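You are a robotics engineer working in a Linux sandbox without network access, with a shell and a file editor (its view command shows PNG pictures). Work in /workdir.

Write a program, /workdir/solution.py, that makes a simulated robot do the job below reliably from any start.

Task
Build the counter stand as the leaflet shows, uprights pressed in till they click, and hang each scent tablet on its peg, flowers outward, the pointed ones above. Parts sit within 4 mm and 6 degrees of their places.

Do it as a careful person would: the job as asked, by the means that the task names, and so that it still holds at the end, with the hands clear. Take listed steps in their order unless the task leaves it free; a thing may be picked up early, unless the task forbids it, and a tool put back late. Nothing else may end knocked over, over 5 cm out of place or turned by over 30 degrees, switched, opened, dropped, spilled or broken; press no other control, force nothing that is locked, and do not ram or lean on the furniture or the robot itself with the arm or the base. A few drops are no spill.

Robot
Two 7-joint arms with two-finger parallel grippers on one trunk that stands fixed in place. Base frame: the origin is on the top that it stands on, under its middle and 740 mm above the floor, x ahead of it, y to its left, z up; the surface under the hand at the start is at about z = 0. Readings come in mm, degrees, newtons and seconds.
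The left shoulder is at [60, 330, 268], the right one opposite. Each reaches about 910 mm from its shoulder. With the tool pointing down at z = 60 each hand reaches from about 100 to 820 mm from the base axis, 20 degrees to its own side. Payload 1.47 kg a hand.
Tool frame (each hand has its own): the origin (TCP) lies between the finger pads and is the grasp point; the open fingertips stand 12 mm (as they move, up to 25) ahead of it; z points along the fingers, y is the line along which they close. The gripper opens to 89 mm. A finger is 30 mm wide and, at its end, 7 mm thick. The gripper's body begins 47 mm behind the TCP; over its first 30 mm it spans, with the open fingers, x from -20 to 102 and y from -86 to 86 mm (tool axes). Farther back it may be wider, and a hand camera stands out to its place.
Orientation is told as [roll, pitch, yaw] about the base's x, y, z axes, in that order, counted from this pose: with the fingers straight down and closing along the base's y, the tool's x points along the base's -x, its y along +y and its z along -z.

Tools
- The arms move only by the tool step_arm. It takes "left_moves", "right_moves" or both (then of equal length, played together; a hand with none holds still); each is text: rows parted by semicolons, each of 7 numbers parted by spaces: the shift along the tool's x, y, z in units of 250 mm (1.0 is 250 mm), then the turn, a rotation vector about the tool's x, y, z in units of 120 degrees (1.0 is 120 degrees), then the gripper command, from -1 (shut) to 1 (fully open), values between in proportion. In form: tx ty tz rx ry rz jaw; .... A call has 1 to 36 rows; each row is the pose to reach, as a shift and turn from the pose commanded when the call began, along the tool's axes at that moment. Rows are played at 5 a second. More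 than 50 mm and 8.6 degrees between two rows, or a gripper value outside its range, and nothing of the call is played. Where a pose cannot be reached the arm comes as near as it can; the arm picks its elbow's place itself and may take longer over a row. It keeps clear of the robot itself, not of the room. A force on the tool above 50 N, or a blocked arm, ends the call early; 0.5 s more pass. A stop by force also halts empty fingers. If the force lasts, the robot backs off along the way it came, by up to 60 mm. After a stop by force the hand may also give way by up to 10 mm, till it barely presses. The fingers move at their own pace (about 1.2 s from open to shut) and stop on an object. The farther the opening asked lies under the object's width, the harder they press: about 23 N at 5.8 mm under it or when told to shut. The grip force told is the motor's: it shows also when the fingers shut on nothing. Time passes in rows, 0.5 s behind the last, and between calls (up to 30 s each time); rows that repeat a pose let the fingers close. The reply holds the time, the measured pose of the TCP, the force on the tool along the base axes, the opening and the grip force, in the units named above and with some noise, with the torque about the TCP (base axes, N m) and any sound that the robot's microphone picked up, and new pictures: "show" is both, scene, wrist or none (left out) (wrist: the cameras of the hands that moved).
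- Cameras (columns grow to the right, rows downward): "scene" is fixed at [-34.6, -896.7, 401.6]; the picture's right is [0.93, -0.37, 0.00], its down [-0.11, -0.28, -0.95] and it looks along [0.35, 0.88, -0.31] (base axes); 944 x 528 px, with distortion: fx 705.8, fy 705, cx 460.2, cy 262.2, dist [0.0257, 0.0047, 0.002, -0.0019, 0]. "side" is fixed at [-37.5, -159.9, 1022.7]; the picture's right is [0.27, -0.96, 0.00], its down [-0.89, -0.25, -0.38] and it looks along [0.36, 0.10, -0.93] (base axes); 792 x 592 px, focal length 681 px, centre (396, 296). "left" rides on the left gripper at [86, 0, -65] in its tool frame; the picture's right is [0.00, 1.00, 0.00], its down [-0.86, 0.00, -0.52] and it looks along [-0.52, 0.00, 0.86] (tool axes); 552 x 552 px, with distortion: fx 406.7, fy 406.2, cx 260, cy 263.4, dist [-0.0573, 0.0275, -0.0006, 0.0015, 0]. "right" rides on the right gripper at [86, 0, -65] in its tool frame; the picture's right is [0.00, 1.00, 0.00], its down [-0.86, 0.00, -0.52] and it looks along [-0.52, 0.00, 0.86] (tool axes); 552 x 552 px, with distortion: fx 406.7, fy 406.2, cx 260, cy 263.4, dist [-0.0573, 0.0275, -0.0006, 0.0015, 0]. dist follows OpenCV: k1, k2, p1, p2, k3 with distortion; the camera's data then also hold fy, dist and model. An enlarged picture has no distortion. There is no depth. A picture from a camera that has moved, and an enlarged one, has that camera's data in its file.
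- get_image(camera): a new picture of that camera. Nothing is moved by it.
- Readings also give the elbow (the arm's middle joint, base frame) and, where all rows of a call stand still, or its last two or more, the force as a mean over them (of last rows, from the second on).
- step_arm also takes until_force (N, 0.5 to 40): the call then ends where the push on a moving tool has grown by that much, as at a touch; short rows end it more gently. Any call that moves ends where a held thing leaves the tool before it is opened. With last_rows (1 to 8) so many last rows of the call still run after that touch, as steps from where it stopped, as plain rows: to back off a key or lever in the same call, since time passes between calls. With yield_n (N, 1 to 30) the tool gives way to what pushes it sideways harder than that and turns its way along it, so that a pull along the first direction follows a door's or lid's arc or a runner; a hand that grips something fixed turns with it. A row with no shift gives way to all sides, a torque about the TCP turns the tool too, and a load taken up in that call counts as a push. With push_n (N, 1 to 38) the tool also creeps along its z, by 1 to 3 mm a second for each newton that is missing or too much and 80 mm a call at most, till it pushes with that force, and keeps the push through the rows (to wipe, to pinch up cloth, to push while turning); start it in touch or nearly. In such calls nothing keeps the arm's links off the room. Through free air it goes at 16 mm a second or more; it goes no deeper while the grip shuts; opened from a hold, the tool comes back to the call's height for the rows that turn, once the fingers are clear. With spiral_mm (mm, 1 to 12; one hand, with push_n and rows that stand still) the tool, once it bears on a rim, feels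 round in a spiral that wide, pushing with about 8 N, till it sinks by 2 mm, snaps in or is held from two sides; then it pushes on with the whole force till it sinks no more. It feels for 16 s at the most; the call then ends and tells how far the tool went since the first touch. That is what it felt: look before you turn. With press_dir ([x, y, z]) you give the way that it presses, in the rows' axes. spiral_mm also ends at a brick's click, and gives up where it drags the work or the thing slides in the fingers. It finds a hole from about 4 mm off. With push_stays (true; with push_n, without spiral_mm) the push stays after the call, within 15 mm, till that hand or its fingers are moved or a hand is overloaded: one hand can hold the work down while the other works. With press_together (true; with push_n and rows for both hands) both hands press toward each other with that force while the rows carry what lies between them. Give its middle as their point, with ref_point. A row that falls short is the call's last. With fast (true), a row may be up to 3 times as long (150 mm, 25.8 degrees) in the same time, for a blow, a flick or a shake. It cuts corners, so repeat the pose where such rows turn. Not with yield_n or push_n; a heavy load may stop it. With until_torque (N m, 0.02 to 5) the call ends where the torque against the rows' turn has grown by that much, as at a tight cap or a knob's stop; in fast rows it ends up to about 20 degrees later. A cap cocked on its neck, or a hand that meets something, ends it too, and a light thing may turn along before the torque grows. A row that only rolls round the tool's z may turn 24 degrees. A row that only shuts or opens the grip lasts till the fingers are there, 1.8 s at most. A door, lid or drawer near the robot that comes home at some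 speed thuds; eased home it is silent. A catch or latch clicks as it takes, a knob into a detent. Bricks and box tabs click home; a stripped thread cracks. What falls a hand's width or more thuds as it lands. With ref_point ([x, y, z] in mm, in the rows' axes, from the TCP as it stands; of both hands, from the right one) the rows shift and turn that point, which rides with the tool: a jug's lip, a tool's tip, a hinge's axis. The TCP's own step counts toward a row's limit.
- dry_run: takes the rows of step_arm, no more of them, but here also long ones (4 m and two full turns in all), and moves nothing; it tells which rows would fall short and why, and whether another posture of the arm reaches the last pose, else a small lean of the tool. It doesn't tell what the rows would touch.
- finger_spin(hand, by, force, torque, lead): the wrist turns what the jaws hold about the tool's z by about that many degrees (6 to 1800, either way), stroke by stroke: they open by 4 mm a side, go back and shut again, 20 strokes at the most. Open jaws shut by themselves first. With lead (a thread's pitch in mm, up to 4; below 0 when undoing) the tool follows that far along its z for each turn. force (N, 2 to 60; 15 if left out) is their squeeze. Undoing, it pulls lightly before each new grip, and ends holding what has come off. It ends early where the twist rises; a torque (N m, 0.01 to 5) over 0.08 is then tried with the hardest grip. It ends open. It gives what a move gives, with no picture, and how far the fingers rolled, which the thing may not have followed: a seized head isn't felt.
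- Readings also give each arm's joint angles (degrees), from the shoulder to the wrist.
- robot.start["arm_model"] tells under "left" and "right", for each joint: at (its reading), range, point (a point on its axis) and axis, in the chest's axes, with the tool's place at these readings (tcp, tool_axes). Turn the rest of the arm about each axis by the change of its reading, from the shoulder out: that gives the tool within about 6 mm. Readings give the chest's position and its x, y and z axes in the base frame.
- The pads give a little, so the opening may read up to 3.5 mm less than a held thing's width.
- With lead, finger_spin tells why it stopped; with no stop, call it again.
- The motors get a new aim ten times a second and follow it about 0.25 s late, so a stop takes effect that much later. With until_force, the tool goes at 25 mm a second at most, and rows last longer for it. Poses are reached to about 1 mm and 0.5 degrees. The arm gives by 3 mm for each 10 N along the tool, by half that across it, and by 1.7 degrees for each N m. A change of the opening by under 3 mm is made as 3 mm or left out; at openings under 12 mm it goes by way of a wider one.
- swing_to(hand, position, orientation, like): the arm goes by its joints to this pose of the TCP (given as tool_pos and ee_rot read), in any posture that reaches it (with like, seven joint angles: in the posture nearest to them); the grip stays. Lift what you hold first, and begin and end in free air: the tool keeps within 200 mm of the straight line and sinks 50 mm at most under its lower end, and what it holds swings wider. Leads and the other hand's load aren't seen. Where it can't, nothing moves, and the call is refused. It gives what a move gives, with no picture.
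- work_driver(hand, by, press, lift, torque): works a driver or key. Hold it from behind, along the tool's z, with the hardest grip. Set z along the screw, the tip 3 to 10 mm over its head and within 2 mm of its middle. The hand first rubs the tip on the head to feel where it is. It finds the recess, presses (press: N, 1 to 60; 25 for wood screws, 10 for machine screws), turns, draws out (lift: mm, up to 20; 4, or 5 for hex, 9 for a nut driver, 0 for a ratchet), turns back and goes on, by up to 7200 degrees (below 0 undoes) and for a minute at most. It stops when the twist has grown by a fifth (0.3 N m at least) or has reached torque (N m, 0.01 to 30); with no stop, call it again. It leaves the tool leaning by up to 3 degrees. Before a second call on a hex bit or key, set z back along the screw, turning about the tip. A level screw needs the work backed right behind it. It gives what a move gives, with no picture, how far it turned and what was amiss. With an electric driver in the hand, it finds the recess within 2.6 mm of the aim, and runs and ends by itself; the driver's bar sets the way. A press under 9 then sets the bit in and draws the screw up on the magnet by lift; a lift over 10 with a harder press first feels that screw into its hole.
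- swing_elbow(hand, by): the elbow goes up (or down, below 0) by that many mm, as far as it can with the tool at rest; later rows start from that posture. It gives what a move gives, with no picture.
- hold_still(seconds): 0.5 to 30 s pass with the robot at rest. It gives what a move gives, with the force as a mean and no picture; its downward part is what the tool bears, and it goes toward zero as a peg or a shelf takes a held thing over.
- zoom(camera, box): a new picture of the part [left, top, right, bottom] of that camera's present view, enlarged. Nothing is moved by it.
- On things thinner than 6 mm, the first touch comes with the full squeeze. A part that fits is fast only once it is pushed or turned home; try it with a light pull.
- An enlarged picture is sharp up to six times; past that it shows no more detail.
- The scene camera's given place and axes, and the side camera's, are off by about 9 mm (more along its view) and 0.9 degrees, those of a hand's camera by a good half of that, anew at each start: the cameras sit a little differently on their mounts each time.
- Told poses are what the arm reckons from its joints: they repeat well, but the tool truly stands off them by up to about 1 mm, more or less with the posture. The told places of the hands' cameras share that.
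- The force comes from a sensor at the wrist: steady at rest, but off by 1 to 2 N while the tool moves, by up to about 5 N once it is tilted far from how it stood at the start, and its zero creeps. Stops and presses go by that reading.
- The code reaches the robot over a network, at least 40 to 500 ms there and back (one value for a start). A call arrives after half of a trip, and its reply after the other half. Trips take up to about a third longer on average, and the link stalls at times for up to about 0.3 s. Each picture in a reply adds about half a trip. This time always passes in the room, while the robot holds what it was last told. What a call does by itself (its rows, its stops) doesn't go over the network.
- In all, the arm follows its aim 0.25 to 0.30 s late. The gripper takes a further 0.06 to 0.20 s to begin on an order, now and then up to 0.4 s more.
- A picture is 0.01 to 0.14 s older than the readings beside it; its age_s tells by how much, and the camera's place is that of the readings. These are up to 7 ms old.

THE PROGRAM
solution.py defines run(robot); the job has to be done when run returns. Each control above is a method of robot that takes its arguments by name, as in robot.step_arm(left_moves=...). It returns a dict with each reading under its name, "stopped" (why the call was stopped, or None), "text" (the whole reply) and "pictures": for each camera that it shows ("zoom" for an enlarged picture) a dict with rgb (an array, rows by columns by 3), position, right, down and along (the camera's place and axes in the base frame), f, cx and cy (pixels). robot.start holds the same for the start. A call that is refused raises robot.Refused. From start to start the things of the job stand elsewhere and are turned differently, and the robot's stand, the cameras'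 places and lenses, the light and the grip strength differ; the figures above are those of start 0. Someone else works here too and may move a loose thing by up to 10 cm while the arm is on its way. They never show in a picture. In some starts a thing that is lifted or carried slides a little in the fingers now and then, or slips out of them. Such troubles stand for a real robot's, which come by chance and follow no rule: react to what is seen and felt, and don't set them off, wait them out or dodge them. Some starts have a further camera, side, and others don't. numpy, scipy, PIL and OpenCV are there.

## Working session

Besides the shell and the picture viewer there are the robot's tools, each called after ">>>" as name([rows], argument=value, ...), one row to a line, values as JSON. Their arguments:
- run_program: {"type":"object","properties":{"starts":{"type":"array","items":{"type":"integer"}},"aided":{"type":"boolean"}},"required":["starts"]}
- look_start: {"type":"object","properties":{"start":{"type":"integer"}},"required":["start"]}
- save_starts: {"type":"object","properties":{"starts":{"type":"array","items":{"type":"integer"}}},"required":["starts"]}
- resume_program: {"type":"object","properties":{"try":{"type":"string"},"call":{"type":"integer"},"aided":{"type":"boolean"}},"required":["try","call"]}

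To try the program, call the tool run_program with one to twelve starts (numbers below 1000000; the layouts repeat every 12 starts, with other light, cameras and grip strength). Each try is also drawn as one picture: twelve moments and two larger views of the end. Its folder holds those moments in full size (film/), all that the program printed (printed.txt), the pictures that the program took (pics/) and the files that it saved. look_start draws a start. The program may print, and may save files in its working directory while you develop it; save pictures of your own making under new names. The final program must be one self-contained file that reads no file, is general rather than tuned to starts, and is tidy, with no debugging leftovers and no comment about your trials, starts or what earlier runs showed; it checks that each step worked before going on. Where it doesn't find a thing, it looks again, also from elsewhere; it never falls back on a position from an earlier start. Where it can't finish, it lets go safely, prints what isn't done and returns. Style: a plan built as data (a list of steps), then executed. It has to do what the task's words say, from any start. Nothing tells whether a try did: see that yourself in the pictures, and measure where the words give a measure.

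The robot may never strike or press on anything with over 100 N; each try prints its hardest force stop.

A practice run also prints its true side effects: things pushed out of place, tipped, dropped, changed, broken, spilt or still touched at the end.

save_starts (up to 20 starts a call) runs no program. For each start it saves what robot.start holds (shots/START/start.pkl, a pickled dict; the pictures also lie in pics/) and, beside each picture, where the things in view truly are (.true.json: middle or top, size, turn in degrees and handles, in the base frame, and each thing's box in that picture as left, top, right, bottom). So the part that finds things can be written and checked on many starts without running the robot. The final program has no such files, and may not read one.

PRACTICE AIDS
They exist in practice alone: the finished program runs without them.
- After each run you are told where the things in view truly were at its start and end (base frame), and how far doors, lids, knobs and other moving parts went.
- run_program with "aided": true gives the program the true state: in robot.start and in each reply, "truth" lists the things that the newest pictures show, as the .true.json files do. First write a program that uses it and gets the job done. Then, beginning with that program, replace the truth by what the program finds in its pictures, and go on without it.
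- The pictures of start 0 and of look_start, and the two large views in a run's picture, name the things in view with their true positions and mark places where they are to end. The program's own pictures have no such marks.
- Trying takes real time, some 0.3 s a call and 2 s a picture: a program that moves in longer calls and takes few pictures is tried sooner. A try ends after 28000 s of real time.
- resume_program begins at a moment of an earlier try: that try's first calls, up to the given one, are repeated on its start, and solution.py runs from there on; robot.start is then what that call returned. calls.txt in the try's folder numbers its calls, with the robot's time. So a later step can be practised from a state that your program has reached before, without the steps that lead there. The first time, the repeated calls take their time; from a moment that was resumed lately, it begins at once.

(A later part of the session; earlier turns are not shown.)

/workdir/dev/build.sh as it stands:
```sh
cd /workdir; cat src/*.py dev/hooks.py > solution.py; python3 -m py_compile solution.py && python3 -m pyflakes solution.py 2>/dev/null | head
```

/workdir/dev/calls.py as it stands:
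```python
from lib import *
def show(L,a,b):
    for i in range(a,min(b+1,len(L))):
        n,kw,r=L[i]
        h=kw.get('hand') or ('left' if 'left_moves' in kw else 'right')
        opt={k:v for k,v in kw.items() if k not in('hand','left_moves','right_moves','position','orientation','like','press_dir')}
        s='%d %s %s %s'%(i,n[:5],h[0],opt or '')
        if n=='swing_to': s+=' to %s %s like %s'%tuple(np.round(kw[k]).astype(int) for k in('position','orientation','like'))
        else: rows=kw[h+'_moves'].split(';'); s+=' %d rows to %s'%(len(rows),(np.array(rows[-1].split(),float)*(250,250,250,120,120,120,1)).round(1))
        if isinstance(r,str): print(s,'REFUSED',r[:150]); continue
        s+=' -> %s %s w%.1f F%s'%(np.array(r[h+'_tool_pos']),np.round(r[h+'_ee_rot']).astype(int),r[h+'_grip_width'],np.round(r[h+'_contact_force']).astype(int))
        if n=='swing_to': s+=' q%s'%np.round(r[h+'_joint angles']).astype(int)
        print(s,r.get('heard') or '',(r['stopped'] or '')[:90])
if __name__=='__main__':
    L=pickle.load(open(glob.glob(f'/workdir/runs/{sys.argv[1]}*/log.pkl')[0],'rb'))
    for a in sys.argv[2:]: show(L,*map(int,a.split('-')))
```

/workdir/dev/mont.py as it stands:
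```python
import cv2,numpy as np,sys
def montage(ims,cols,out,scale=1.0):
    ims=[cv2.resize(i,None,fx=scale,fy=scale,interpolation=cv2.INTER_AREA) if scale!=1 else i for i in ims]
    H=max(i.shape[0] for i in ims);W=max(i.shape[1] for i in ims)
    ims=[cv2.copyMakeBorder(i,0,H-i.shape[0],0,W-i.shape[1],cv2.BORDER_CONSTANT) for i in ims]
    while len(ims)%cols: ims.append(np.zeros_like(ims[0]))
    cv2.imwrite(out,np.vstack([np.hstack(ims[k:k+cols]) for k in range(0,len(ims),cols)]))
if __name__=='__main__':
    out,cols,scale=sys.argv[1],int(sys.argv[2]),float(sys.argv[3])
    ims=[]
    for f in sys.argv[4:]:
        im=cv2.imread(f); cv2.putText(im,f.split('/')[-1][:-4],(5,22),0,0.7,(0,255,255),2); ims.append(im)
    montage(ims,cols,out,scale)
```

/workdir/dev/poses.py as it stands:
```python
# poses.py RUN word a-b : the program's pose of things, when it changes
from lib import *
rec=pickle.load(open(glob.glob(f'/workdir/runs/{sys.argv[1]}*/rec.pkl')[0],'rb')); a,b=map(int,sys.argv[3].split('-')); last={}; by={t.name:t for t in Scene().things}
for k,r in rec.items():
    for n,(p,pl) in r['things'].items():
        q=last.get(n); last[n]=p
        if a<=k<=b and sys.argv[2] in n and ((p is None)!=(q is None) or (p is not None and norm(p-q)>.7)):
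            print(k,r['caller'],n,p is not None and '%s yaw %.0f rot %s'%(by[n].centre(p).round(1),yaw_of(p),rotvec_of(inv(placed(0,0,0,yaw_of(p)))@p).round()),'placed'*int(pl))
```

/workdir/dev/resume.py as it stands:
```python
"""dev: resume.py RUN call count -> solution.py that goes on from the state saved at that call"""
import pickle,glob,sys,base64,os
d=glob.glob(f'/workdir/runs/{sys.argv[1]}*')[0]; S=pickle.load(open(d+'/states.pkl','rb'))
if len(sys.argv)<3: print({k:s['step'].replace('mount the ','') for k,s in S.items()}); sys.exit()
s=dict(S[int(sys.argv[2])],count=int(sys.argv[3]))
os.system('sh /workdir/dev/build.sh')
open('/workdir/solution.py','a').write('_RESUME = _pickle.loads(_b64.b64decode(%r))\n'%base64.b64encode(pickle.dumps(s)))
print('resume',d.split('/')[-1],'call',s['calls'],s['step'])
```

>>> run_program(starts=[136,137,138,139,140,141,142,143], aided=true)

```text
start 136: the program ran to its end; ended at 1116 s after 425 calls; force stops 0; side effects: none; picture: runs/023_start136/film.png
truly, at the start (base frame, mm): marble stand base middle [387.0, -31.0, 12.0], turned -100.0 degrees; plain peg rail middle [255.0, -26.0, 11.0], turned -90.0 degrees; arched scent tablet middle [358.0, -334.0, 37.0], turned -93.0 degrees; arched scent tablet middle [255.0, -261.0, 37.0], turned -93.0 degrees; arched scent tablet middle [415.0, -269.0, 37.0], turned -93.0 degrees; arched scent tablet middle [304.0, -332.0, 37.0], turned -93.0 degrees; slotted peg rail middle [617.0, 161.0, 11.0], turned 72.0 degrees; pointed scent tablet middle [252.0, -329.0, 37.0], turned -93.0 degrees; pointed scent tablet middle [411.0, -337.0, 37.0], turned -93.0 degrees; pointed scent tablet middle [308.0, -264.0, 37.0], turned -93.0 degrees; pointed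 scent tablet middle [362.0, -266.0, 37.0], turned -93.0 degrees; header sign middle [212.0, 267.0, 31.0], turned -113.0 degrees; short upright middle [419.0, 299.0, 65.0], turned -70.0 degrees; short upright middle [439.0, 247.0, 65.0], turned -70.0 degrees; tall upright middle [466.0, 317.0, 107.0], turned -70.0 degrees; tall upright middle [486.0, 264.0, 107.0], turned -70.0 degrees
truly, at the end (base frame, mm): marble stand base middle [387.0, -31.0, 12.0], turned -100.0 degrees; plain peg rail middle [362.0, -26.0, 113.0], turned -100.0 degrees; arched scent tablet middle [374.0, 66.0, 89.0], turned -100.0 degrees; arched scent tablet middle [363.0, 5.0, 89.0], turned -100.0 degrees; arched scent tablet middle [351.0, -56.0, 89.0], turned -100.0 degrees; arched scent tablet middle [340.0, -117.0, 89.0], turned -100.0 degrees; slotted peg rail middle [415.0, -36.0, 197.0], turned -100.0 degrees; pointed scent tablet middle [427.0, 57.0, 173.0], turned -100.0 degrees; pointed scent tablet middle [417.0, -5.0, 173.0], turned -100.0 degrees; pointed scent tablet middle [405.0, -66.0, 173.0], turned -100.0 degrees; pointed scent tablet middle [393.0, -126.0, 173.0], turned -100.0 degrees; header sign middle [427.0, -37.0, 224.0], turned -100.0 degrees; short upright middle [399.0, 107.0, 65.0], turned -65.0 degrees; short upright middle [350.0, -165.0, 65.0], turned -66.0 degrees; tall upright middle [403.0, -174.0, 107.0], turned -176.0 degrees; tall upright middle [452.0, 97.0, 107.0], turned -63.0 degrees
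[335] mount the yellow pointed tablet: the hand was stopped on its way
[336] the yellow pointed tablet has slipped from the fingers
[389]    swing off [ 15.7  -0.1  18.3  96.  -14.9  83.3 -48.3] [ 33.7   0.1 -33.8  -0.2   0.3   0.2  -0.2]
[425] The stand is built and the tablets are hung.
[425] robot time 1115.3 cpu 171

start 137: the program ran to its end; ended at 1279 s after 524 calls; force stops 0; side effects: none; picture: runs/023_start137/film.png
truly, at the start (base frame, mm): marble stand base middle [367.0, -5.0, 12.0], turned -84.0 degrees; plain peg rail middle [193.0, 68.0, 11.0], turned 77.0 degrees; arched scent tablet middle [286.0, -342.0, 37.0], turned -85.0 degrees; arched scent tablet middle [174.0, -283.0, 37.0], turned -85.0 degrees; arched scent tablet middle [334.0, -270.0, 37.0], turned -85.0 degrees; arched scent tablet middle [232.0, -347.0, 37.0], turned -85.0 degrees; slotted peg rail middle [482.0, -20.0, 11.0], turned -90.0 degrees; pointed scent tablet middle [180.0, -351.0, 37.0], turned -85.0 degrees; pointed scent tablet middle [339.0, -338.0, 37.0], turned -85.0 degrees; pointed scent tablet middle [227.0, -279.0, 37.0], turned -85.0 degrees; pointed scent tablet middle [281.0, -274.0, 37.0], turned -85.0 degrees; header sign middle [290.0, 265.0, 31.0], turned -86.0 degrees; short upright middle [374.0, 276.0, 65.0], turned -82.0 degrees; short upright middle [382.0, 220.0, 65.0], turned -82.0 degrees; tall upright middle [424.0, 282.0, 107.0], turned -82.0 degrees; tall upright middle [431.0, 227.0, 107.0], turned -82.0 degrees
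truly, at the end (base frame, mm): marble stand base middle [367.0, -5.0, 12.0], turned -84.0 degrees; plain peg rail middle [342.0, -8.0, 113.0], turned -84.0 degrees; arched scent tablet middle [327.0, 84.0, 89.0], turned -84.0 degrees; arched scent tablet middle [335.0, 22.0, 89.0], turned -84.0 degrees; arched scent tablet middle [342.0, -39.0, 89.0], turned -84.0 degrees; arched scent tablet middle [347.0, -101.0, 89.0], turned -84.0 degrees; slotted peg rail middle [396.0, -2.0, 197.0], turned -84.0 degrees; pointed scent tablet middle [382.0, 90.0, 173.0], turned -84.0 degrees; pointed scent tablet middle [389.0, 29.0, 173.0], turned -84.0 degrees; pointed scent tablet middle [396.0, -33.0, 173.0], turned -83.0 degrees; pointed scent tablet middle [402.0, -95.0, 173.0], turned -84.0 degrees; header sign middle [409.0, -1.0, 224.0], turned -84.0 degrees; short upright middle [341.0, 131.0, 65.0], turned 9.0 degrees; short upright middle [370.0, -144.0, 65.0], turned -106.0 degrees; tall upright middle [395.0, 136.0, 107.0], turned -106.0 degrees; tall upright middle [424.0, -138.0, 107.0], turned -68.0 degrees
[211] mount the pink arched tablet: the hand met something on its way
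[212] the pink arched tablet has slipped from the fingers
[264]    swing off [  3.6   1.1  20.9 108.9 -10.4  66.  -64.1] [ 31.8   0.  -32.2  -0.2   0.8   0.   -0.8]
[268]    swing off [-78.8  -2.2  28.9  74.9   1.6 102.7  82.5] [-15.5  -0.6  14.4   0.1   1.1  -0.1  -0.8]
[367] mount the green arched tablet: the plain rail isn't where it was
[524] The stand is built and the tablets are hung.
[524] robot time 1278.6 cpu 186

start 138: the program ran to its end; ended at 1074 s after 492 calls; force stops 0; side effects: none; picture: runs/023_start138/film.png
truly, at the start (base frame, mm): marble stand base middle [324.0, -136.0, 12.0], turned -83.0 degrees; plain peg rail middle [155.0, 3.0, 11.0], turned 74.0 degrees; arched scent tablet middle [281.0, -450.0, 37.0], turned -97.0 degrees; arched scent tablet middle [182.0, -370.0, 37.0], turned -97.0 degrees; arched scent tablet middle [341.0, -388.0, 37.0], turned -97.0 degrees; arched scent tablet middle [227.0, -443.0, 37.0], turned -97.0 degrees; slotted peg rail middle [477.0, -115.0, 11.0], turned -92.0 degrees; pointed scent tablet middle [175.0, -437.0, 37.0], turned -97.0 degrees; pointed scent tablet middle [334.0, -456.0, 37.0], turned -97.0 degrees; pointed scent tablet middle [235.0, -376.0, 37.0], turned -97.0 degrees; pointed scent tablet middle [289.0, -382.0, 37.0], turned -97.0 degrees; header sign middle [285.0, 128.0, 31.0], turned -79.0 degrees; short upright middle [411.0, 171.0, 65.0], turned -81.0 degrees; short upright middle [420.0, 116.0, 65.0], turned -81.0 degrees; tall upright middle [460.0, 179.0, 107.0], turned -81.0 degrees; tall upright middle [469.0, 124.0, 107.0], turned -81.0 degrees
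truly, at the end (base frame, mm): marble stand base middle [324.0, -136.0, 12.0], turned -83.0 degrees; plain peg rail middle [299.0, -139.0, 113.0], turned -83.0 degrees; arched scent tablet middle [283.0, -48.0, 89.0], turned -83.0 degrees; arched scent tablet middle [291.0, -109.0, 89.0], turned -83.0 degrees; arched scent tablet middle [299.0, -171.0, 89.0], turned -82.0 degrees; arched scent tablet middle [305.0, -232.0, 89.0], turned -83.0 degrees; slotted peg rail middle [352.0, -131.0, 197.0], turned -83.0 degrees; pointed scent tablet middle [336.0, -40.0, 173.0], turned -83.0 degrees; pointed scent tablet middle [345.0, -101.0, 173.0], turned -82.0 degrees; pointed scent tablet middle [352.0, -163.0, 173.0], turned -83.0 degrees; pointed scent tablet middle [361.0, -224.0, 173.0], turned -83.0 degrees; header sign middle [365.0, -130.0, 224.0], turned -83.0 degrees; short upright middle [330.0, -274.0, 65.0], turned -30.0 degrees; short upright middle [294.0, 0.0, 65.0], turned -49.0 degrees; tall upright middle [383.0, -267.0, 107.0], turned -37.0 degrees; tall upright middle [348.0, 7.0, 107.0], turned -25.0 degrees
[452] mount the header sign: it isn't where it was
[492] The stand is built and the tablets are hung.
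[492] robot time 1074.1 cpu 167

start 139: the program ran to its end; ended at 959 s after 415 calls; force stops 0; side effects: none; picture: runs/023_start139/film.png
truly, at the start (base frame, mm): marble stand base middle [371.0, -18.0, 12.0], turned -86.0 degrees; plain peg rail middle [208.0, -36.0, 11.0], turned -87.0 degrees; arched scent tablet middle [444.0, -351.0, 37.0], turned -53.0 degrees; arched scent tablet middle [317.0, -361.0, 37.0], turned -53.0 degrees; arched scent tablet middle [446.0, -265.0, 37.0], turned -53.0 degrees; arched scent tablet middle [401.0, -383.0, 37.0], turned -53.0 degrees; slotted peg rail middle [493.0, -46.0, 11.0], turned -90.0 degrees; pointed scent tablet middle [358.0, -415.0, 37.0], turned -53.0 degrees; pointed scent tablet middle [486.0, -319.0, 37.0], turned -53.0 degrees; pointed scent tablet middle [360.0, -329.0, 37.0], turned -53.0 degrees; pointed scent tablet middle [403.0, -297.0, 37.0], turned -53.0 degrees; header sign middle [269.0, 267.0, 31.0], turned -96.0 degrees; short upright middle [436.0, 279.0, 65.0], turned -108.0 degrees; short upright middle [419.0, 226.0, 65.0], turned -108.0 degrees; tall upright middle [484.0, 264.0, 107.0], turned -108.0 degrees; tall upright middle [466.0, 211.0, 107.0], turned -108.0 degrees
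truly, at the end (base frame, mm): marble stand base middle [371.0, -18.0, 12.0], turned -86.0 degrees; plain peg rail middle [346.0, -19.0, 113.0], turned -86.0 degrees; arched scent tablet middle [335.0, 73.0, 89.0], turned -86.0 degrees; arched scent tablet middle [339.0, 11.0, 89.0], turned -87.0 degrees; arched scent tablet middle [343.0, -51.0, 89.0], turned -86.0 degrees; arched scent tablet middle [347.0, -113.0, 89.0], turned -86.0 degrees; slotted peg rail middle [400.0, -15.0, 197.0], turned -86.0 degrees; pointed scent tablet middle [389.0, 77.0, 174.0], turned -86.0 degrees; pointed scent tablet middle [394.0, 15.0, 174.0], turned -86.0 degrees; pointed scent tablet middle [398.0, -47.0, 174.0], turned -86.0 degrees; pointed scent tablet middle [401.0, -108.0, 174.0], turned -87.0 degrees; header sign middle [413.0, -15.0, 224.0], turned -86.0 degrees; short upright middle [368.0, -156.0, 65.0], turned -159.0 degrees; short upright middle [351.0, 119.0, 65.0], turned -51.0 degrees; tall upright middle [422.0, -153.0, 107.0], turned 165.0 degrees; tall upright middle [405.0, 123.0, 107.0], turned -115.0 degrees
[4]    swing off [-104.4    3.4   42.8   90.2   -3.8   87.9   33. ] [ 17.1  -0.5 -17.8  -0.2   1.1   0.2  -0.6]
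[74] mount the left tall upright: it didn't click
[415] The stand is built and the tablets are hung.
[415] robot time 959.4 cpu 146

start 140: the program ran to its end; ended at 1008 s after 406 calls; force stops 0; side effects: none; picture: runs/023_start140/film.png
truly, at the start (base frame, mm): marble stand base middle [360.0, 74.0, 12.0], turned -94.0 degrees; plain peg rail middle [167.0, 55.0, 11.0], turned 112.0 degrees; arched scent tablet middle [348.0, -266.0, 37.0], turned -107.0 degrees; arched scent tablet middle [265.0, -170.0, 37.0], turned -107.0 degrees; arched scent tablet middle [418.0, -216.0, 37.0], turned -107.0 degrees; arched scent tablet middle [296.0, -250.0, 37.0], turned -107.0 degrees; slotted peg rail middle [489.0, 63.0, 11.0], turned -88.0 degrees; pointed scent tablet middle [246.0, -235.0, 37.0], turned -107.0 degrees; pointed scent tablet middle [399.0, -281.0, 37.0], turned -107.0 degrees; pointed scent tablet middle [316.0, -185.0, 37.0], turned -107.0 degrees; pointed scent tablet middle [368.0, -201.0, 37.0], turned -107.0 degrees; header sign middle [364.0, 360.0, 31.0], turned -82.0 degrees; short upright middle [504.0, 341.0, 65.0], turned -68.0 degrees; short upright middle [525.0, 289.0, 65.0], turned -68.0 degrees; tall upright middle [550.0, 360.0, 107.0], turned -68.0 degrees; tall upright middle [571.0, 308.0, 107.0], turned -68.0 degrees
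truly, at the end (base frame, mm): marble stand base middle [360.0, 74.0, 12.0], turned -94.0 degrees; plain peg rail middle [335.0, 75.0, 113.0], turned -94.0 degrees; arched scent tablet middle [336.0, 168.0, 89.0], turned -94.0 degrees; arched scent tablet middle [334.0, 106.0, 89.0], turned -94.0 degrees; arched scent tablet middle [329.0, 44.0, 89.0], turned -94.0 degrees; arched scent tablet middle [325.0, -17.0, 89.0], turned -93.0 degrees; slotted peg rail middle [389.0, 72.0, 197.0], turned -94.0 degrees; pointed scent tablet middle [391.0, 165.0, 173.0], turned -94.0 degrees; pointed scent tablet middle [387.0, 104.0, 173.0], turned -94.0 degrees; pointed scent tablet middle [383.0, 42.0, 173.0], turned -94.0 degrees; pointed scent tablet middle [379.0, -20.0, 173.0], turned -94.0 degrees; header sign middle [401.0, 72.0, 224.0], turned -94.0 degrees; short upright middle [357.0, 212.0, 65.0], turned 171.0 degrees; short upright middle [339.0, -63.0, 65.0], turned -96.0 degrees; tall upright middle [393.0, -67.0, 107.0], turned -102.0 degrees; tall upright middle [411.0, 209.0, 107.0], turned -105.0 degrees
[3]    swing off [-58.1   1.8  30.4  92.7  -0.5  87.  -25. ] [ 18.8  -0.4 -19.4   0.2   0.6  -0.1  -0.7]
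[126]    swing off [ 54.3   0.8   0.2 105.1   0.   74.1  26.6] [-23.9   0.2  24.2  -0.1  -0.4   0.2   0.6]
[163] mount the slotted rail: it stands otherwise than was planned for
[227] mount the yellow arched tablet: the eyelet didn't go over the peg
[406] The stand is built and the tablets are hung.
[406] robot time 1007.8 cpu 174

start 141: the program ran to its end; ended at 949 s after 394 calls; force stops 0; side effects: none; picture: runs/023_start141/film.png
truly, at the start (base frame, mm): marble stand base middle [383.0, -17.0, 12.0], turned -93.0 degrees; plain peg rail middle [150.0, -20.0, 11.0], turned 117.0 degrees; arched scent tablet middle [399.0, -313.0, 37.0], turned -97.0 degrees; arched scent tablet middle [301.0, -232.0, 37.0], turned -97.0 degrees; arched scent tablet middle [460.0, -252.0, 37.0], turned -97.0 degrees; arched scent tablet middle [345.0, -306.0, 37.0], turned -97.0 degrees; slotted peg rail middle [608.0, 169.0, 11.0], turned 79.0 degrees; pointed scent tablet middle [293.0, -299.0, 37.0], turned -97.0 degrees; pointed scent tablet middle [451.0, -320.0, 37.0], turned -97.0 degrees; pointed scent tablet middle [354.0, -239.0, 37.0], turned -97.0 degrees; pointed scent tablet middle [408.0, -246.0, 37.0], turned -97.0 degrees; header sign middle [290.0, 236.0, 31.0], turned -104.0 degrees; short upright middle [382.0, 290.0, 65.0], turned -96.0 degrees; short upright middle [377.0, 234.0, 65.0], turned -96.0 degrees; tall upright middle [432.0, 285.0, 107.0], turned -96.0 degrees; tall upright middle [426.0, 229.0, 107.0], turned -96.0 degrees
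truly, at the end (base frame, mm): marble stand base middle [383.0, -17.0, 12.0], turned -93.0 degrees; plain peg rail middle [358.0, -16.0, 113.0], turned -93.0 degrees; arched scent tablet middle [357.0, 77.0, 89.0], turned -92.0 degrees; arched scent tablet middle [355.0, 15.0, 89.0], turned -92.0 degrees; arched scent tablet middle [352.0, -46.0, 89.0], turned -93.0 degrees; arched scent tablet middle [349.0, -108.0, 89.0], turned -93.0 degrees; slotted peg rail middle [412.0, -17.0, 197.0], turned -93.0 degrees; pointed scent tablet middle [411.0, 75.0, 173.0], turned -92.0 degrees; pointed scent tablet middle [408.0, 14.0, 173.0], turned -92.0 degrees; pointed scent tablet middle [407.0, -48.0, 173.0], turned -92.0 degrees; pointed scent tablet middle [404.0, -110.0, 173.0], turned -92.0 degrees; header sign middle [424.0, -18.0, 224.0], turned -93.0 degrees; short upright middle [365.0, -154.0, 65.0], turned -147.0 degrees; short upright middle [377.0, 122.0, 65.0], turned 178.0 degrees; tall upright middle [431.0, 119.0, 107.0], turned -122.0 degrees; tall upright middle [419.0, -156.0, 107.0], turned -176.0 degrees
[261] mount the green arched tablet: the plain rail isn't where it was
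[394] The stand is built and the tablets are hung.
[394] robot time 949.0 cpu 150

start 142: the program ran to its end; ended at 2421 s after 663 calls; force stops 0; side effects: none; picture: runs/023_start142/film.png
truly, at the start (base frame, mm): marble stand base middle [369.0, 73.0, 12.0], turned -90.0 degrees; plain peg rail middle [173.0, 107.0, 11.0], turned 58.0 degrees; arched scent tablet middle [269.0, -219.0, 37.0], turned -78.0 degrees; arched scent tablet middle [149.0, -176.0, 37.0], turned -78.0 degrees; arched scent tablet middle [306.0, -141.0, 37.0], turned -78.0 degrees; arched scent tablet middle [216.0, -231.0, 37.0], turned -78.0 degrees; slotted peg rail middle [475.0, 85.0, 11.0], turned -87.0 degrees; pointed scent tablet middle [164.0, -242.0, 37.0], turned -78.0 degrees; pointed scent tablet middle [320.0, -208.0, 37.0], turned -78.0 degrees; pointed scent tablet middle [201.0, -164.0, 37.0], turned -78.0 degrees; pointed scent tablet middle [254.0, -153.0, 37.0], turned -78.0 degrees; header sign middle [327.0, 349.0, 31.0], turned -77.0 degrees; short upright middle [506.0, 344.0, 65.0], turned -70.0 degrees; short upright middle [525.0, 291.0, 65.0], turned -70.0 degrees; tall upright middle [553.0, 361.0, 107.0], turned -70.0 degrees; tall upright middle [572.0, 309.0, 107.0], turned -70.0 degrees
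truly, at the end (base frame, mm): marble stand base middle [369.0, 74.0, 12.0], turned -90.0 degrees; plain peg rail middle [343.0, 74.0, 113.0], turned -90.0 degrees; arched scent tablet middle [338.0, 166.0, 89.0], turned -90.0 degrees; arched scent tablet middle [338.0, 105.0, 89.0], turned -90.0 degrees; arched scent tablet middle [339.0, 43.0, 89.0], turned -90.0 degrees; arched scent tablet middle [340.0, -19.0, 89.0], turned -90.0 degrees; slotted peg rail middle [398.0, 74.0, 197.0], turned -90.0 degrees; pointed scent tablet middle [221.0, 265.0, 5.0], turned -99.0 degrees; pointed scent tablet middle [390.0, 105.0, 174.0], turned -90.0 degrees; pointed scent tablet middle [394.0, 43.0, 174.0], turned -90.0 degrees; pointed scent tablet middle [394.0, -19.0, 174.0], turned -90.0 degrees; header sign middle [411.0, 74.0, 224.0], turned -90.0 degrees; short upright middle [356.0, 212.0, 65.0], turned 171.0 degrees; short upright middle [357.0, -64.0, 65.0], turned -101.0 degrees; tall upright middle [411.0, -64.0, 107.0], turned -101.0 degrees; tall upright middle [410.0, 212.0, 107.0], turned -123.0 degrees
as found that leads to its place
[329] mount the purple pointed tablet: no grasp was found that leads to its place
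[332] mount the purple pointed tablet: no grasp was found that leads to its place
[335] mount the purple pointed tablet: no grasp was found that leads to its place
[337] mount the purple pointed tablet: no grasp was found that leads to its place
[340] mount the purple pointed tablet: no grasp was found that leads to its place
[343] mount the purple pointed tablet: no grasp was found that leads to its place
[345] mount the purple pointed tablet: no grasp was found that leads to its place
[423] check the upper row: no grasp was found that leads to its place
[434] check the upper row: no grasp was found that leads to its place
[444] check the upper row: no grasp was found that leads to its place
[453] check the upper row: no grasp was found that leads to its place
[470] check the upper row: no grasp was found that leads to its place
[477] check the upper row: no grasp was found that leads to its place
[488] check the upper row: no grasp was found that leads to its place
[498] check the upper row: no grasp was found that leads to its place
[508] check the upper row: no grasp was found that leads to its place
[516] check the upper row: no grasp was found that leads to its place
[523] check the upper row: no grasp was found that leads to its place
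[534] check the upper row: no grasp was found that leads to its place
[569] look the stand over: no grasp was found that leads to its place
[575] look the stand over: no grasp was found that leads to its place
[583] look the stand over: no grasp was found that leads to its place
[592] look the stand over: no grasp was found that leads to its place
[599] look the stand over: no grasp was found that leads to its place
[607] look the stand over: no grasp was found that leads to its place
[618] look the stand over: no grasp was found that leads to its place
[625] look the stand over: no grasp was found that leads to its place
[634] look the stand over: no grasp was found that leads to its place
[644] look the stand over: no grasp was found that leads to its place
[650] look the stand over: no grasp was found that leads to its place
[651]    swing off [-11.5 -77.5 -11.7 122.7  -7.7 129.9 122.6] [-27.2   5.5   0.2   0.7   2.5  -2.7 -25.8]
[660] look the stand over: no grasp was found that leads to its place
[663] Not done: look the stand over. Not in place: purple pointed tablet.
[663] robot time 2421.0 cpu 918

start 143: the program ran to its end; ended at 915 s after 411 calls; force stops 0; side effects: none; picture: runs/023_start143/film.png
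truly, at the start (base frame, mm): marble stand base middle [363.0, 89.0, 12.0], turned -89.0 degrees; plain peg rail middle [189.0, 117.0, 11.0], turned 113.0 degrees; arched scent tablet middle [255.0, -202.0, 37.0], turned -94.0 degrees; arched scent tablet middle [153.0, -127.0, 37.0], turned -94.0 degrees; arched scent tablet middle [312.0, -137.0, 37.0], turned -94.0 degrees; arched scent tablet middle [201.0, -198.0, 37.0], turned -94.0 degrees; slotted peg rail middle [470.0, 78.0, 11.0], turned -92.0 degrees; pointed scent tablet middle [148.0, -195.0, 37.0], turned -94.0 degrees; pointed scent tablet middle [308.0, -205.0, 37.0], turned -94.0 degrees; pointed scent tablet middle [206.0, -130.0, 37.0], turned -94.0 degrees; pointed scent tablet middle [260.0, -134.0, 37.0], turned -94.0 degrees; header sign middle [221.0, 354.0, 31.0], turned -117.0 degrees; short upright middle [495.0, 363.0, 65.0], turned -112.0 degrees; short upright middle [474.0, 311.0, 65.0], turned -112.0 degrees; tall upright middle [541.0, 345.0, 107.0], turned -112.0 degrees; tall upright middle [520.0, 293.0, 107.0], turned -112.0 degrees
truly, at the end (base frame, mm): marble stand base middle [363.0, 89.0, 12.0], turned -89.0 degrees; plain peg rail middle [338.0, 88.0, 113.0], turned -89.0 degrees; arched scent tablet middle [332.0, 181.0, 89.0], turned -89.0 degrees; arched scent tablet middle [332.0, 119.0, 89.0], turned -89.0 degrees; arched scent tablet middle [334.0, 57.0, 89.0], turned -89.0 degrees; arched scent tablet middle [335.0, -5.0, 89.0], turned -90.0 degrees; slotted peg rail middle [392.0, 89.0, 197.0], turned -89.0 degrees; pointed scent tablet middle [385.0, 182.0, 173.0], turned -89.0 degrees; pointed scent tablet middle [386.0, 120.0, 173.0], turned -90.0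 degrees; pointed scent tablet middle [388.0, 59.0, 173.0], turned -89.0 degrees; pointed scent tablet middle [388.0, -3.0, 173.0], turned -90.0 degrees; header sign middle [404.0, 90.0, 224.0], turned 91.0 degrees; short upright middle [353.0, -50.0, 65.0], turned -160.0 degrees; short upright middle [350.0, 226.0, 65.0], turned -147.0 degrees; tall upright middle [404.0, 227.0, 107.0], turned -165.0 degrees; tall upright middle [407.0, -49.0, 107.0], turned -116.0 degrees
[52]    swing off [-2.4  0.8  0.6 96.   0.  83.1 40.2] [-15.8   0.   16.1   0.   -0.4   0.1   0.2]
[126]    swing off [ 52.1   0.2   0.3 105.8  -0.   74.   29.2] [-28.1  -0.2  28.1   0.3   0.   -0.3   0.2]
[127]    swing off [ 52.1   1.5   0.3 112.6  -0.   66.   29.2] [-27.9   0.1  28.3   0.   -0.9  -0.2   0.9]
[199]    swing off [-110.     2.2   47.8   97.8   -2.6   80.2   32.9] [ 16.   -0.4 -16.6  -0.2   0.9   0.2  -0.4]
[303] mount the green pointed tablet: the hand was stopped on its way
[304] the green pointed tablet has slipped from the fingers
[411] The stand is built and the tablets are hung.
[411] robot time 914.8 cpu 162
```

```bash
cd /workdir && export OMP_NUM_THREADS=1 && head -12 runs/023_start142/printed.txt | cut -c1-200; python3 dev/resume.py 023_start142 | cut -c1-900; python3 dev/poses.py 023_start142 "purple" 280-350 | cut -c1-200 | head -30; sh dev/build.sh
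```

```text
[24]    swing off [-51.8   1.3  32.9  96.9  -2.5  83.6   4. ] [ 34.7  -0.2 -35.3  -0.1   0.8   0.1  -0.7]
[312] mount the purple pointed tablet: the hand was stopped on its way
[313] the purple pointed tablet has slipped from the fingers
[318] mount the purple pointed tablet: no grasp was found that leads to its place
[320] mount the purple pointed tablet: no grasp was found that leads to its place
[323] mount the purple pointed tablet: no grasp was found that leads to its place
[326] mount the purple pointed tablet: no grasp was found that leads to its place
[329] mount the purple pointed tablet: no grasp was found that leads to its place
[332] mount the purple pointed tablet: no grasp was found that leads to its place
[335] mount the purple pointed tablet: no grasp was found that leads to its place
[337] mount the purple pointed tablet: no grasp was found that leads to its place
[340] mount the purple pointed tablet: no grasp was found that leads to its place
{0: 'lift the hands', 2: 'calibrate the left camera', 21: 'calibrate the right camera', 43: 'find the parts', 47: 'left tall upright', 72: 'right tall upright', 93: 'left short upright', 114: 'right short upright', 137: 'plain rail', 156: 'slotted rail', 175: 'pink arched tablet', 195: 'yellow arched tablet', 216: 'blue arched tablet', 236: 'green arched tablet', 274: 'check the lower row', 279: 'purple pointed tablet', 312: 'purple pointed tablet', 318: 'purple pointed tablet', 320: 'purple pointed tablet', 323: 'purple pointed tablet', 326: 'purple pointed tablet', 329: 'purple pointed tablet', 332: 'purple pointed tablet', 335: 'purple pointed tablet', 337: 'purple pointed tablet', 340: 'purple pointed tablet', 343: 'purple pointed tablet', 345: 'green pointed tablet', 365: 'pink pointed tablet', 392: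 'yellow pointed tablet', 412: 'check the upper row', 423: 'check the upper row', 434
284 sight_part purple pointed tablet [ 163.5 -240.9   37.1] yaw -77 rot [-0.  0.  0.] 
292 set_down purple pointed tablet False 
297 sight_part purple pointed tablet [240. 270.  31.] yaw -90 rot [0. 0. 0.] 
306 sight_part purple pointed tablet [241.1 271.1  31. ] yaw -90 rot [-0.  0.  0.] 
308 sight_part purple pointed tablet [240.6 269.8  31. ] yaw -90 rot [-0.  0.  0.] 
318 views_of purple pointed tablet False 
```

View /workdir/runs/023_start142/film.png

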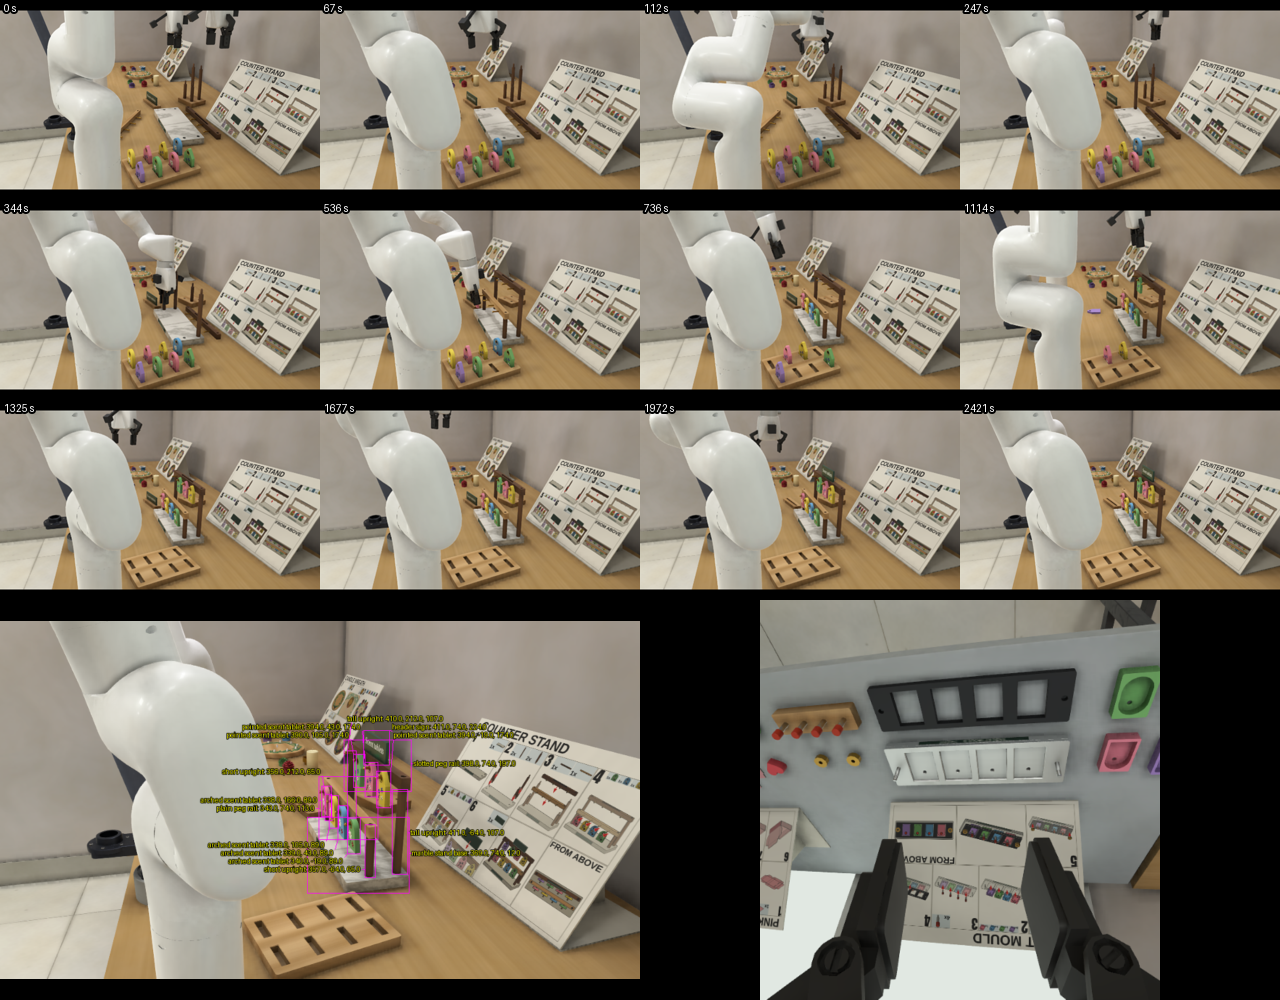

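```bash
cd /workdir && export OMP_NUM_THREADS=1 && cat dev/lib.py; cat dev/mc.py; cat dev/resume.py; python3 dev/calls.py 023_start142 279-314 | cut -c1-170
```

```text
"""dev: loads the sources as one module"""
import glob,pickle,json,sys,time,os
exec(compile(''.join(open(f).read() for f in sorted(glob.glob('/workdir/src/*.py'))),'/workdir/tmp/all.py','exec'))
open('/workdir/tmp/all.py','w').write(''.join(open(f).read() for f in sorted(glob.glob('/workdir/src/*.py'))))
sys.path.insert(0,'/workdir/dev')
from mont import montage
np.set_printoptions(suppress=True,precision=2,linewidth=200)
def view_of(pic,lens,width=88.7):
    told=frame(pic['position'],pic['right'],pic['along'])
    return View(pic,lens,width)
def load_view(path,lens,width=88.7):
    pic=json.load(open(path+'.json')); pic['rgb']=cv2.imread(path+'.png')[...,::-1]
    return view_of(pic,lens,width)
def overlay(view,fits,scale=2,crop=False):
    im=cv2.resize(view.smooth.astype(np.uint8)[...,::-1],None,fx=scale,fy=scale,interpolation=cv2.INTER_CUBIC); P=[]
    for f in fits:
        for e,off,clear in f.matches:
            if e.view is not view: continue
            for p,o,c in zip(e.pixels,off,clear):
                q=((p+.5)*scale-.5); P.append(q)
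                cv2.circle(im,tuple((q*8).astype(int)),8,(0,255,0) if abs(o)<.8 and c>.5 else (0,255,255) if abs(o)<1.6 and c>.5 else (0,0,255),-1,cv2.LINE_AA,3)
    if crop and P:
        lo=np.maximum(np.min(P,0)-25,0).astype(int); hi=(np.max(P,0)+25).astype(int); im=im[lo[1]:hi[1],lo[0]:hi[0]]
    return im
def desc(p): return '%s yaw %.2f tilt %.2f'%(p[:3,3],yaw_of(p),angle_between(p[:3,2],Z))
def load_run(d):
    L=pickle.load(open(glob.glob(f'/workdir/runs/{d}*/log.pkl')[0],'rb'))
    for n,kw,r in L:
        if isinstance(r,dict):
            for p in r['pictures'].values(): p['rgb']=cv2.imdecode(p['rgb'],1)
    return L
def load_survey(d):
    L=load_run(d); tags,truth=pickle.load(open(glob.glob(f'/workdir/runs/{d}*/tags.pkl')[0],'rb'))
    lens={h:Lens() for h in HANDS}; V=[]
    for i,tag in tags:
        (h,p),=L[i][2]['pictures'].items(); v=View(p,lens[h],88.7); v.tag,v.hand=tag,h; V.append(v)
    return V,lens,truth
def bgr(v): return v.smooth.astype(np.uint8)[...,::-1].copy()
SURVEYS=sorted(d.split('/')[-1] for d in glob.glob('/workdir/runs/00[89]_*'))
def truth_things(truth):
    """name -> list of poses (foot frames)"""
    out={}
    for t in truth:
        n=t['name']; p=placed(*t['centre'][:2],t['foot_top_z'][0],t['yaw'])
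        if 'rail' in n: p=p@move_by(0,13,0)
        if not any(norm(p[:3,3]-q[:3,3])<5 for q in out.get(n,[])): out.setdefault(n,[]).append(p)
    return out
RACK=[('yellow',0),('purple',1),('pink',1),('green',0),('yellow',1),('pink',0),('blue',0),('green',1)]
def true_parts(truth):
    T=truth_things(truth); out=[]
    tabs=T['arched scent tablet']+T['pointed scent tablet']; R=inv(tabs[0])
    tabs.sort(key=lambda p:(round((R@p)[1,3]/53),(R@p)[0,3]))
    out+=[(f'{c} {"pointed" if k else "arched"}',tablet_shape(k,c),p) for (c,k),p in zip(RACK,tabs)]
    out+=[('base',base_shape(),T['marble stand base'][0]),('sign',sign_shape(),T['header sign'][0]),('plain',rail_shape(False),T['plain peg rail'][0]),('slotted',rail_shape(True),T['slotted peg rail'][0])]
    out+=[(n,upright_shape(l),p) for n,l in(('short',114),('tall',198)) for p in T[n+' upright']]
    return out
LENSES=pickle.load(open('/workdir/tmp/lenses.pkl','rb'))
def looks(d,ks=None):
    """(call, record, view, scene, truth) for each recorded look"""
    d=glob.glob(f'/workdir/runs/{d}*')[0]; L=pickle.load(open(d+'/log.pkl','rb')); rec=pickle.load(open(d+'/rec.pkl','rb'))
    for k,r in rec.items():
        if ks is not None and k not in ks: continue
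        p=L[k][2]['pictures'][r['arm']]; lens=Lens(); lens.error,lens.table=LENSES.get((d.split('/')[-1],r['arm']),r['error']),r['table']
        S=Scene(); B=[Arm(h,L[0][2]).trunk(np.array(L[k][2][h+'_joint angles'])).grown(-22) for h in HANDS]
        if r['held'] and r['caller']=='views_of': B.append(next(t for t in S.things if t.name==r['held']).shape.solids.at(r['tool']@r['grip']))
        v=View(dict(p,rgb=cv2.imdecode(p['rgb'],1)),lens,r['width'],Solids.join(B)); S.surveyed=r['surveyed']
        for t in S.things: t.pose,t.placed=r['things'][t.name]
        S.by={t.name:t for t in S.things}
        yield k,r,v,S,L[k][2].get('truth',[])
# Monte Carlo: can the planner bring a fallen part to its seat?   mc.py kind seed count
from t29 import *
def chain(job,p):
    pl,S=job.planner,job.scene; out=[]
    for n in range(4):
        try: arm,g,w,suits=pl.choose(p)
        except Setback: return out+['NONE']
        for a in job.rig.arms: a.resting=a is not arm
        arm.joints=w.joints; out.append('%s%d'%(arm.name[0],p.grasps.index(g)))
        p.pose=None
        if pl.way_to_seat(arm,p,inv(g.tool),g.width): return out+['ok']
        st=pl.way_to_stopover(arm,p,inv(g.tool),g.width,suits)
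        if st is None: return out+['NOSTOP']
        p.pose=st.part_pose; out.append('up' if stands(p.pose) else 'lie')
    return out+['LOOP']
def case(kind,seed):
    rnd=np.random.default_rng(seed); d=SURVEYS[rnd.integers(len(SURVEYS))]
    job,S=setup(d); n=int(rnd.choice({'t':range(6,14),'u':range(4),'r':(4,5),'s':(14,)}[kind[0]]))
    for q in S.parts[:n]: q.placed=True; S.put(q,q.goal)
    p=S.parts[n]; a,b=p.centre(p.pose),p.centre(p.goal); p.pose=None
    rest=p.rests[int(kind[1:] or 0)]; solids=S.solids()
    for _ in range(500):
        at=a+(b-a)*rnd.random()+rnd.normal(size=3)*50
        pose=placed(at[0],at[1],0,rnd.uniform(-180,180))@move_by(*-(carry(rest,p.shape.centre)*(1,1,0)))@rest
        if kind[0] in 'ts' and rnd.random()<.5: pose=pose@turn(180*Z)
        c=carry(inv(S.base.pose),p.centre(pose))
        if abs(c[0])<140 and abs(c[1])<48: pose=shifted(pose,24*Z)
        if Solids.join([solids,FIXTURES,*(a.column.grown(-25) for a in job.rig.arms)]).gap(carry_balls(pose,p.shape.balls))>-.2: break
    p.pose=pose; return d,job,S,p
if __name__=='__main__':
    kind=sys.argv[1]
    for seed in range(int(sys.argv[2]),int(sys.argv[2])+int(sys.argv[3])):
        d,job,S,p=case(kind,seed); c=p.centre(p.pose); g=S.solids(p).gap(carry_balls(p.pose,p.shape.balls)+(0,0,3,0)); t=time.process_time()
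        print(kind,seed,d[4:],p.name,c.round(),'gap %.0f'%g,' '.join(chain(job,p)),'%.0fs'%(time.process_time()-t),flush=True)
"""dev: resume.py RUN call count -> solution.py that goes on from the state saved at that call"""
import pickle,glob,sys,base64,os
d=glob.glob(f'/workdir/runs/{sys.argv[1]}*')[0]; S=pickle.load(open(d+'/states.pkl','rb'))
if len(sys.argv)<3: print({k:s['step'].replace('mount the ','') for k,s in S.items()}); sys.exit()
s=dict(S[int(sys.argv[2])],count=int(sys.argv[3]))
os.system('sh /workdir/dev/build.sh')
open('/workdir/solution.py','a').write('_RESUME = _pickle.loads(_b64.b64decode(%r))\n'%base64.b64encode(pickle.dumps(s)))
print('resume',d.split('/')[-1],'call',s['calls'],s['step'])
279 step_ l {'show': 'wrist'} 1 rows to [0. 0. 0. 0. 0. 0. 1.] -> [235.5 -16.2 295.9] [  0 -20  17] w88.8 F[0 0 0]  
280 step_ l  2 rows to [0.  0.  0.  0.  0.  0.  0.2] -> [235.5 -16.2 295.8] [  0 -20  17] w52.8 F[1 0 0]  
281 swing l  to [ 177 -239  210] [   0  -12 -167] like [74 23  0 91 13 68 82] -> [ 177.3 -238.4  209.6] [   0  -12 -167] w52.8 F[0 0 0] q[75 22 -1 91 14 68 81]  
282 step_ l {'show': 'wrist'} 1 rows to [0.  0.  0.  0.  0.  0.  0.2] -> [ 177.2 -238.4  210. ] [   0  -12 -167] w52.8 F[0 0 0]  
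283 step_ l  5 rows to [ 23.2  -1.  107.5   0.2   0.1  -0.1   0.2] -> [ 177.1 -237.7   99.9] [   0  -12 -167] w52.8 F[0 0 0]  
284 step_ l {'show': 'wrist'} 1 rows to [0.  0.  0.  0.  0.  0.  0.2] -> [ 177.  -237.6  100. ] [   0  -12 -167] w52.8 F[0 0 0]  
285 step_ l {'until_force': 8} 12 rows to [ 0.1  0.5 53.8 -0.2  0.4 -0.2  0.2] -> [ 165.4 -239.4   46.9] [   0  -12 -167] w52.8 F[0 0 0]  
286 step_ l  2 rows to [ 0.  0.  0.  0.  0.  0. -1.] -> [ 166.2 -240.1   47.5] [   0  -12 -167] w42.0 F[0 0 0]  
287 step_ l {'until_force': 25} 7 rows to [ -7.4  -0.  -34.2   0.    0.    0.   -1. ] -> [ 165.7 -240.5   82.5] [   0  -12 -167] w42.0 F[0 0 0]  
288 step_ l  5 rows to [ -23.1   -0.1 -107.5    0.     0.     0.    -1. ] -> [ 165.1 -240.7  193.1] [   0  -12 -167] w42.0 F[ 0  0 -1]  
289 swing l  to [310  38 250] [   0  -10 -174] like [ 45 -12   0 125   8  73  48] -> [310.7  38.9 250.3] [   0  -10 -174] w42.0 F[0 0 0] q[ 44 -12   1 125   8  73  48]  
290 swing l  to [242 270 201] [  0 -12 180] like [ 15 -48   0 158   3  81  14] -> [243.  269.2 200.8] [  0 -12 180] w42.0 F[0 0 0] q[ 14 -47   0 158   3  81  14]  
291 step_ l  5 rows to [ 22.9   0.  107.6   0.    0.    0.   -1. ] -> [243.  269.8  91.1] [  0 -12 180] w42.0 F[ 0  0 -1]  
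292 step_ l {'show': 'wrist'} 1 rows to [ 0.  0.  0.  0.  0.  0. -1.] -> [243.1 269.8  91.4] [  0 -12 180] w42.0 F[ 0  0 -1]  
293 step_ l {'until_force': 5} 11 rows to [ 9.3  0.  41.8  0.1  0.2 -0.1 -1. ] -> [242.9 269.9  49. ] [  0 -12 180] w42.0 F[ 0  0 -1]  
294 step_ l {'until_force': 2.5} 12 rows to [ 2.5  0.  11.7  0.   0.   0.  -1. ] -> [243.8 269.8  41.3] [  0 -12 180] w42.0 F[0 0 0]  stopped in row 10 (left hand): the f
295 step_ l  2 rows to [0.  0.  0.  0.  0.  0.  0.1] -> [243.8 269.9  41.3] [  0 -12 180] w48.0 F[0 0 0]  
296 step_ l  12 rows to [ -22.9    0.  -161.5    0.     0.    -0.     0.1] -> [254.2 269.4 204.4] [  0 -12 180] w48.0 F[ 0  0 -1]  
297 step_ l {'show': 'wrist'} 1 rows to [0.  0.  0.  0.  0.  0.  0.1] -> [254.3 269.3 204.3] [  0 -12 180] w48.0 F[ 0  0 -1]  
298 step_ r  2 rows to [0.  0.  0.  0.  0.  0.  0.2] -> [ -36.3 -860.   400.7] [ -7 -16  -6] w52.8 F[0 0 0]  
299 swing l  to [351 573 285] [-11  -1 -86] like [-73 -13  33 118   2  83  51] -> [351.1 573.1 285.2] [-10  -2 -86] w48.0 F[0 0 0] q[-74 -14  33 118   2  83  51]  
300 swing l  to [238 763 322] [ -3  -4 -41] like [-117    2   49   99    1   84   71] -> [238.5 762.5 321.9] [ -3  -4 -41] w48.0 F[0 0 0] q[-103    2   35   99    2   84 
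301 swing l  to [-36 860 401] [  7 -16   6] like [-160   18   65   80    0   85   90] -> [-35.9 859.7 401.7] [  7 -16   6] w48.0 F[0 0 0] q[-157   16   60   80    3   85 
302 swing r  to [ 361 -654  497] [-5 -1 45] like [-78  -2  29  75   2 102  86] -> [ 361.1 -653.2  497.5] [-5  0 45] w52.8 F[0 0 0] q[-87  -3  38  75   3 103  86]  
303 swing r  to [ 339 -328  611] [-10   1  95] like [  0 -20   0  70   0 120  86] -> [ 338.6 -327.7  611.6] [-10   1  95] w52.8 F[0 0 0] q[  0 -20   1  70   0 120  85]  
304 swing r  to [474 -24 431] [ -5   7 134] like [39  6  0 78 -6 90 85] -> [473.5 -23.1 430.8] [ -5   6 134] w52.8 F[0 1 1] q[31  6 10 78 -7 91 86]  
305 swing r  to [222 271 158] [  0  11 180] like [ 78  31   0  86 -12  61  85] -> [222.8 271.3 158.2] [  0  11 179] w52.8 F[0 0 0] q[ 78  32   1  86 -12  61  85]  
306 step_ r {'show': 'wrist'} 1 rows to [0.  0.  0.  0.  0.  0.  0.2] -> [221.9 271.4 158. ] [  0  11 179] w52.8 F[0 0 0]  
307 step_ r  3 rows to [-12.5   1.4  63.8   0.2   0.4  -0.2   0.2] -> [221.3 269.5  93.3] [  0  11 180] w52.8 F[0 0 1]  
308 step_ r {'show': 'wrist'} 1 rows to [0.  0.  0.  0.  0.  0.  0.2] -> [221.5 269.4  93.6] [  0  11 180] w52.8 F[0 0 1]  
309 step_ r {'until_force': 8} 12 rows to [-0.7 -0.2 53.1 -0.1 -0.   0.3  0.2] -> [231.3 270.6  41. ] [  0  11 179] w52.8 F[0 0 0]  
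310 step_ r  2 rows to [ 0.  0.  0.  0.  0.  0. -1.] -> [230.9 270.5  41.2] [  0  11 179] w42.0 F[0 0 1]  
311 step_ r {'until_force': 25} 7 rows to [  6.6  -0.  -34.4   0.    0.    0.   -1. ] -> [230.9 270.   75.9] [  0  11 179] w42.0 F[0 0 0]  
312 step_ r  3 rows to [ 12.2  -0.  -63.8   0.    0.    0.   -1. ] -> [230.5 270.  140.9] [  0  11 179] w15.5 F[0 0 0]  stopped in row 3 (right hand): the held thing left
313 step_ r  6 rows to [ 0.  0.  0.  0.  0.  0. -1.] -> [230.6 270.  140.5] [  0  11 179] w0.0 F[0 0 0]  
314 step_ r  10 rows to [ 0.1 -0.  -0.5  0.   0.   0.  -1. ] -> [230.7 270.2 141.8] [  0  11 179] w0.0 F[0 0 0]  
```

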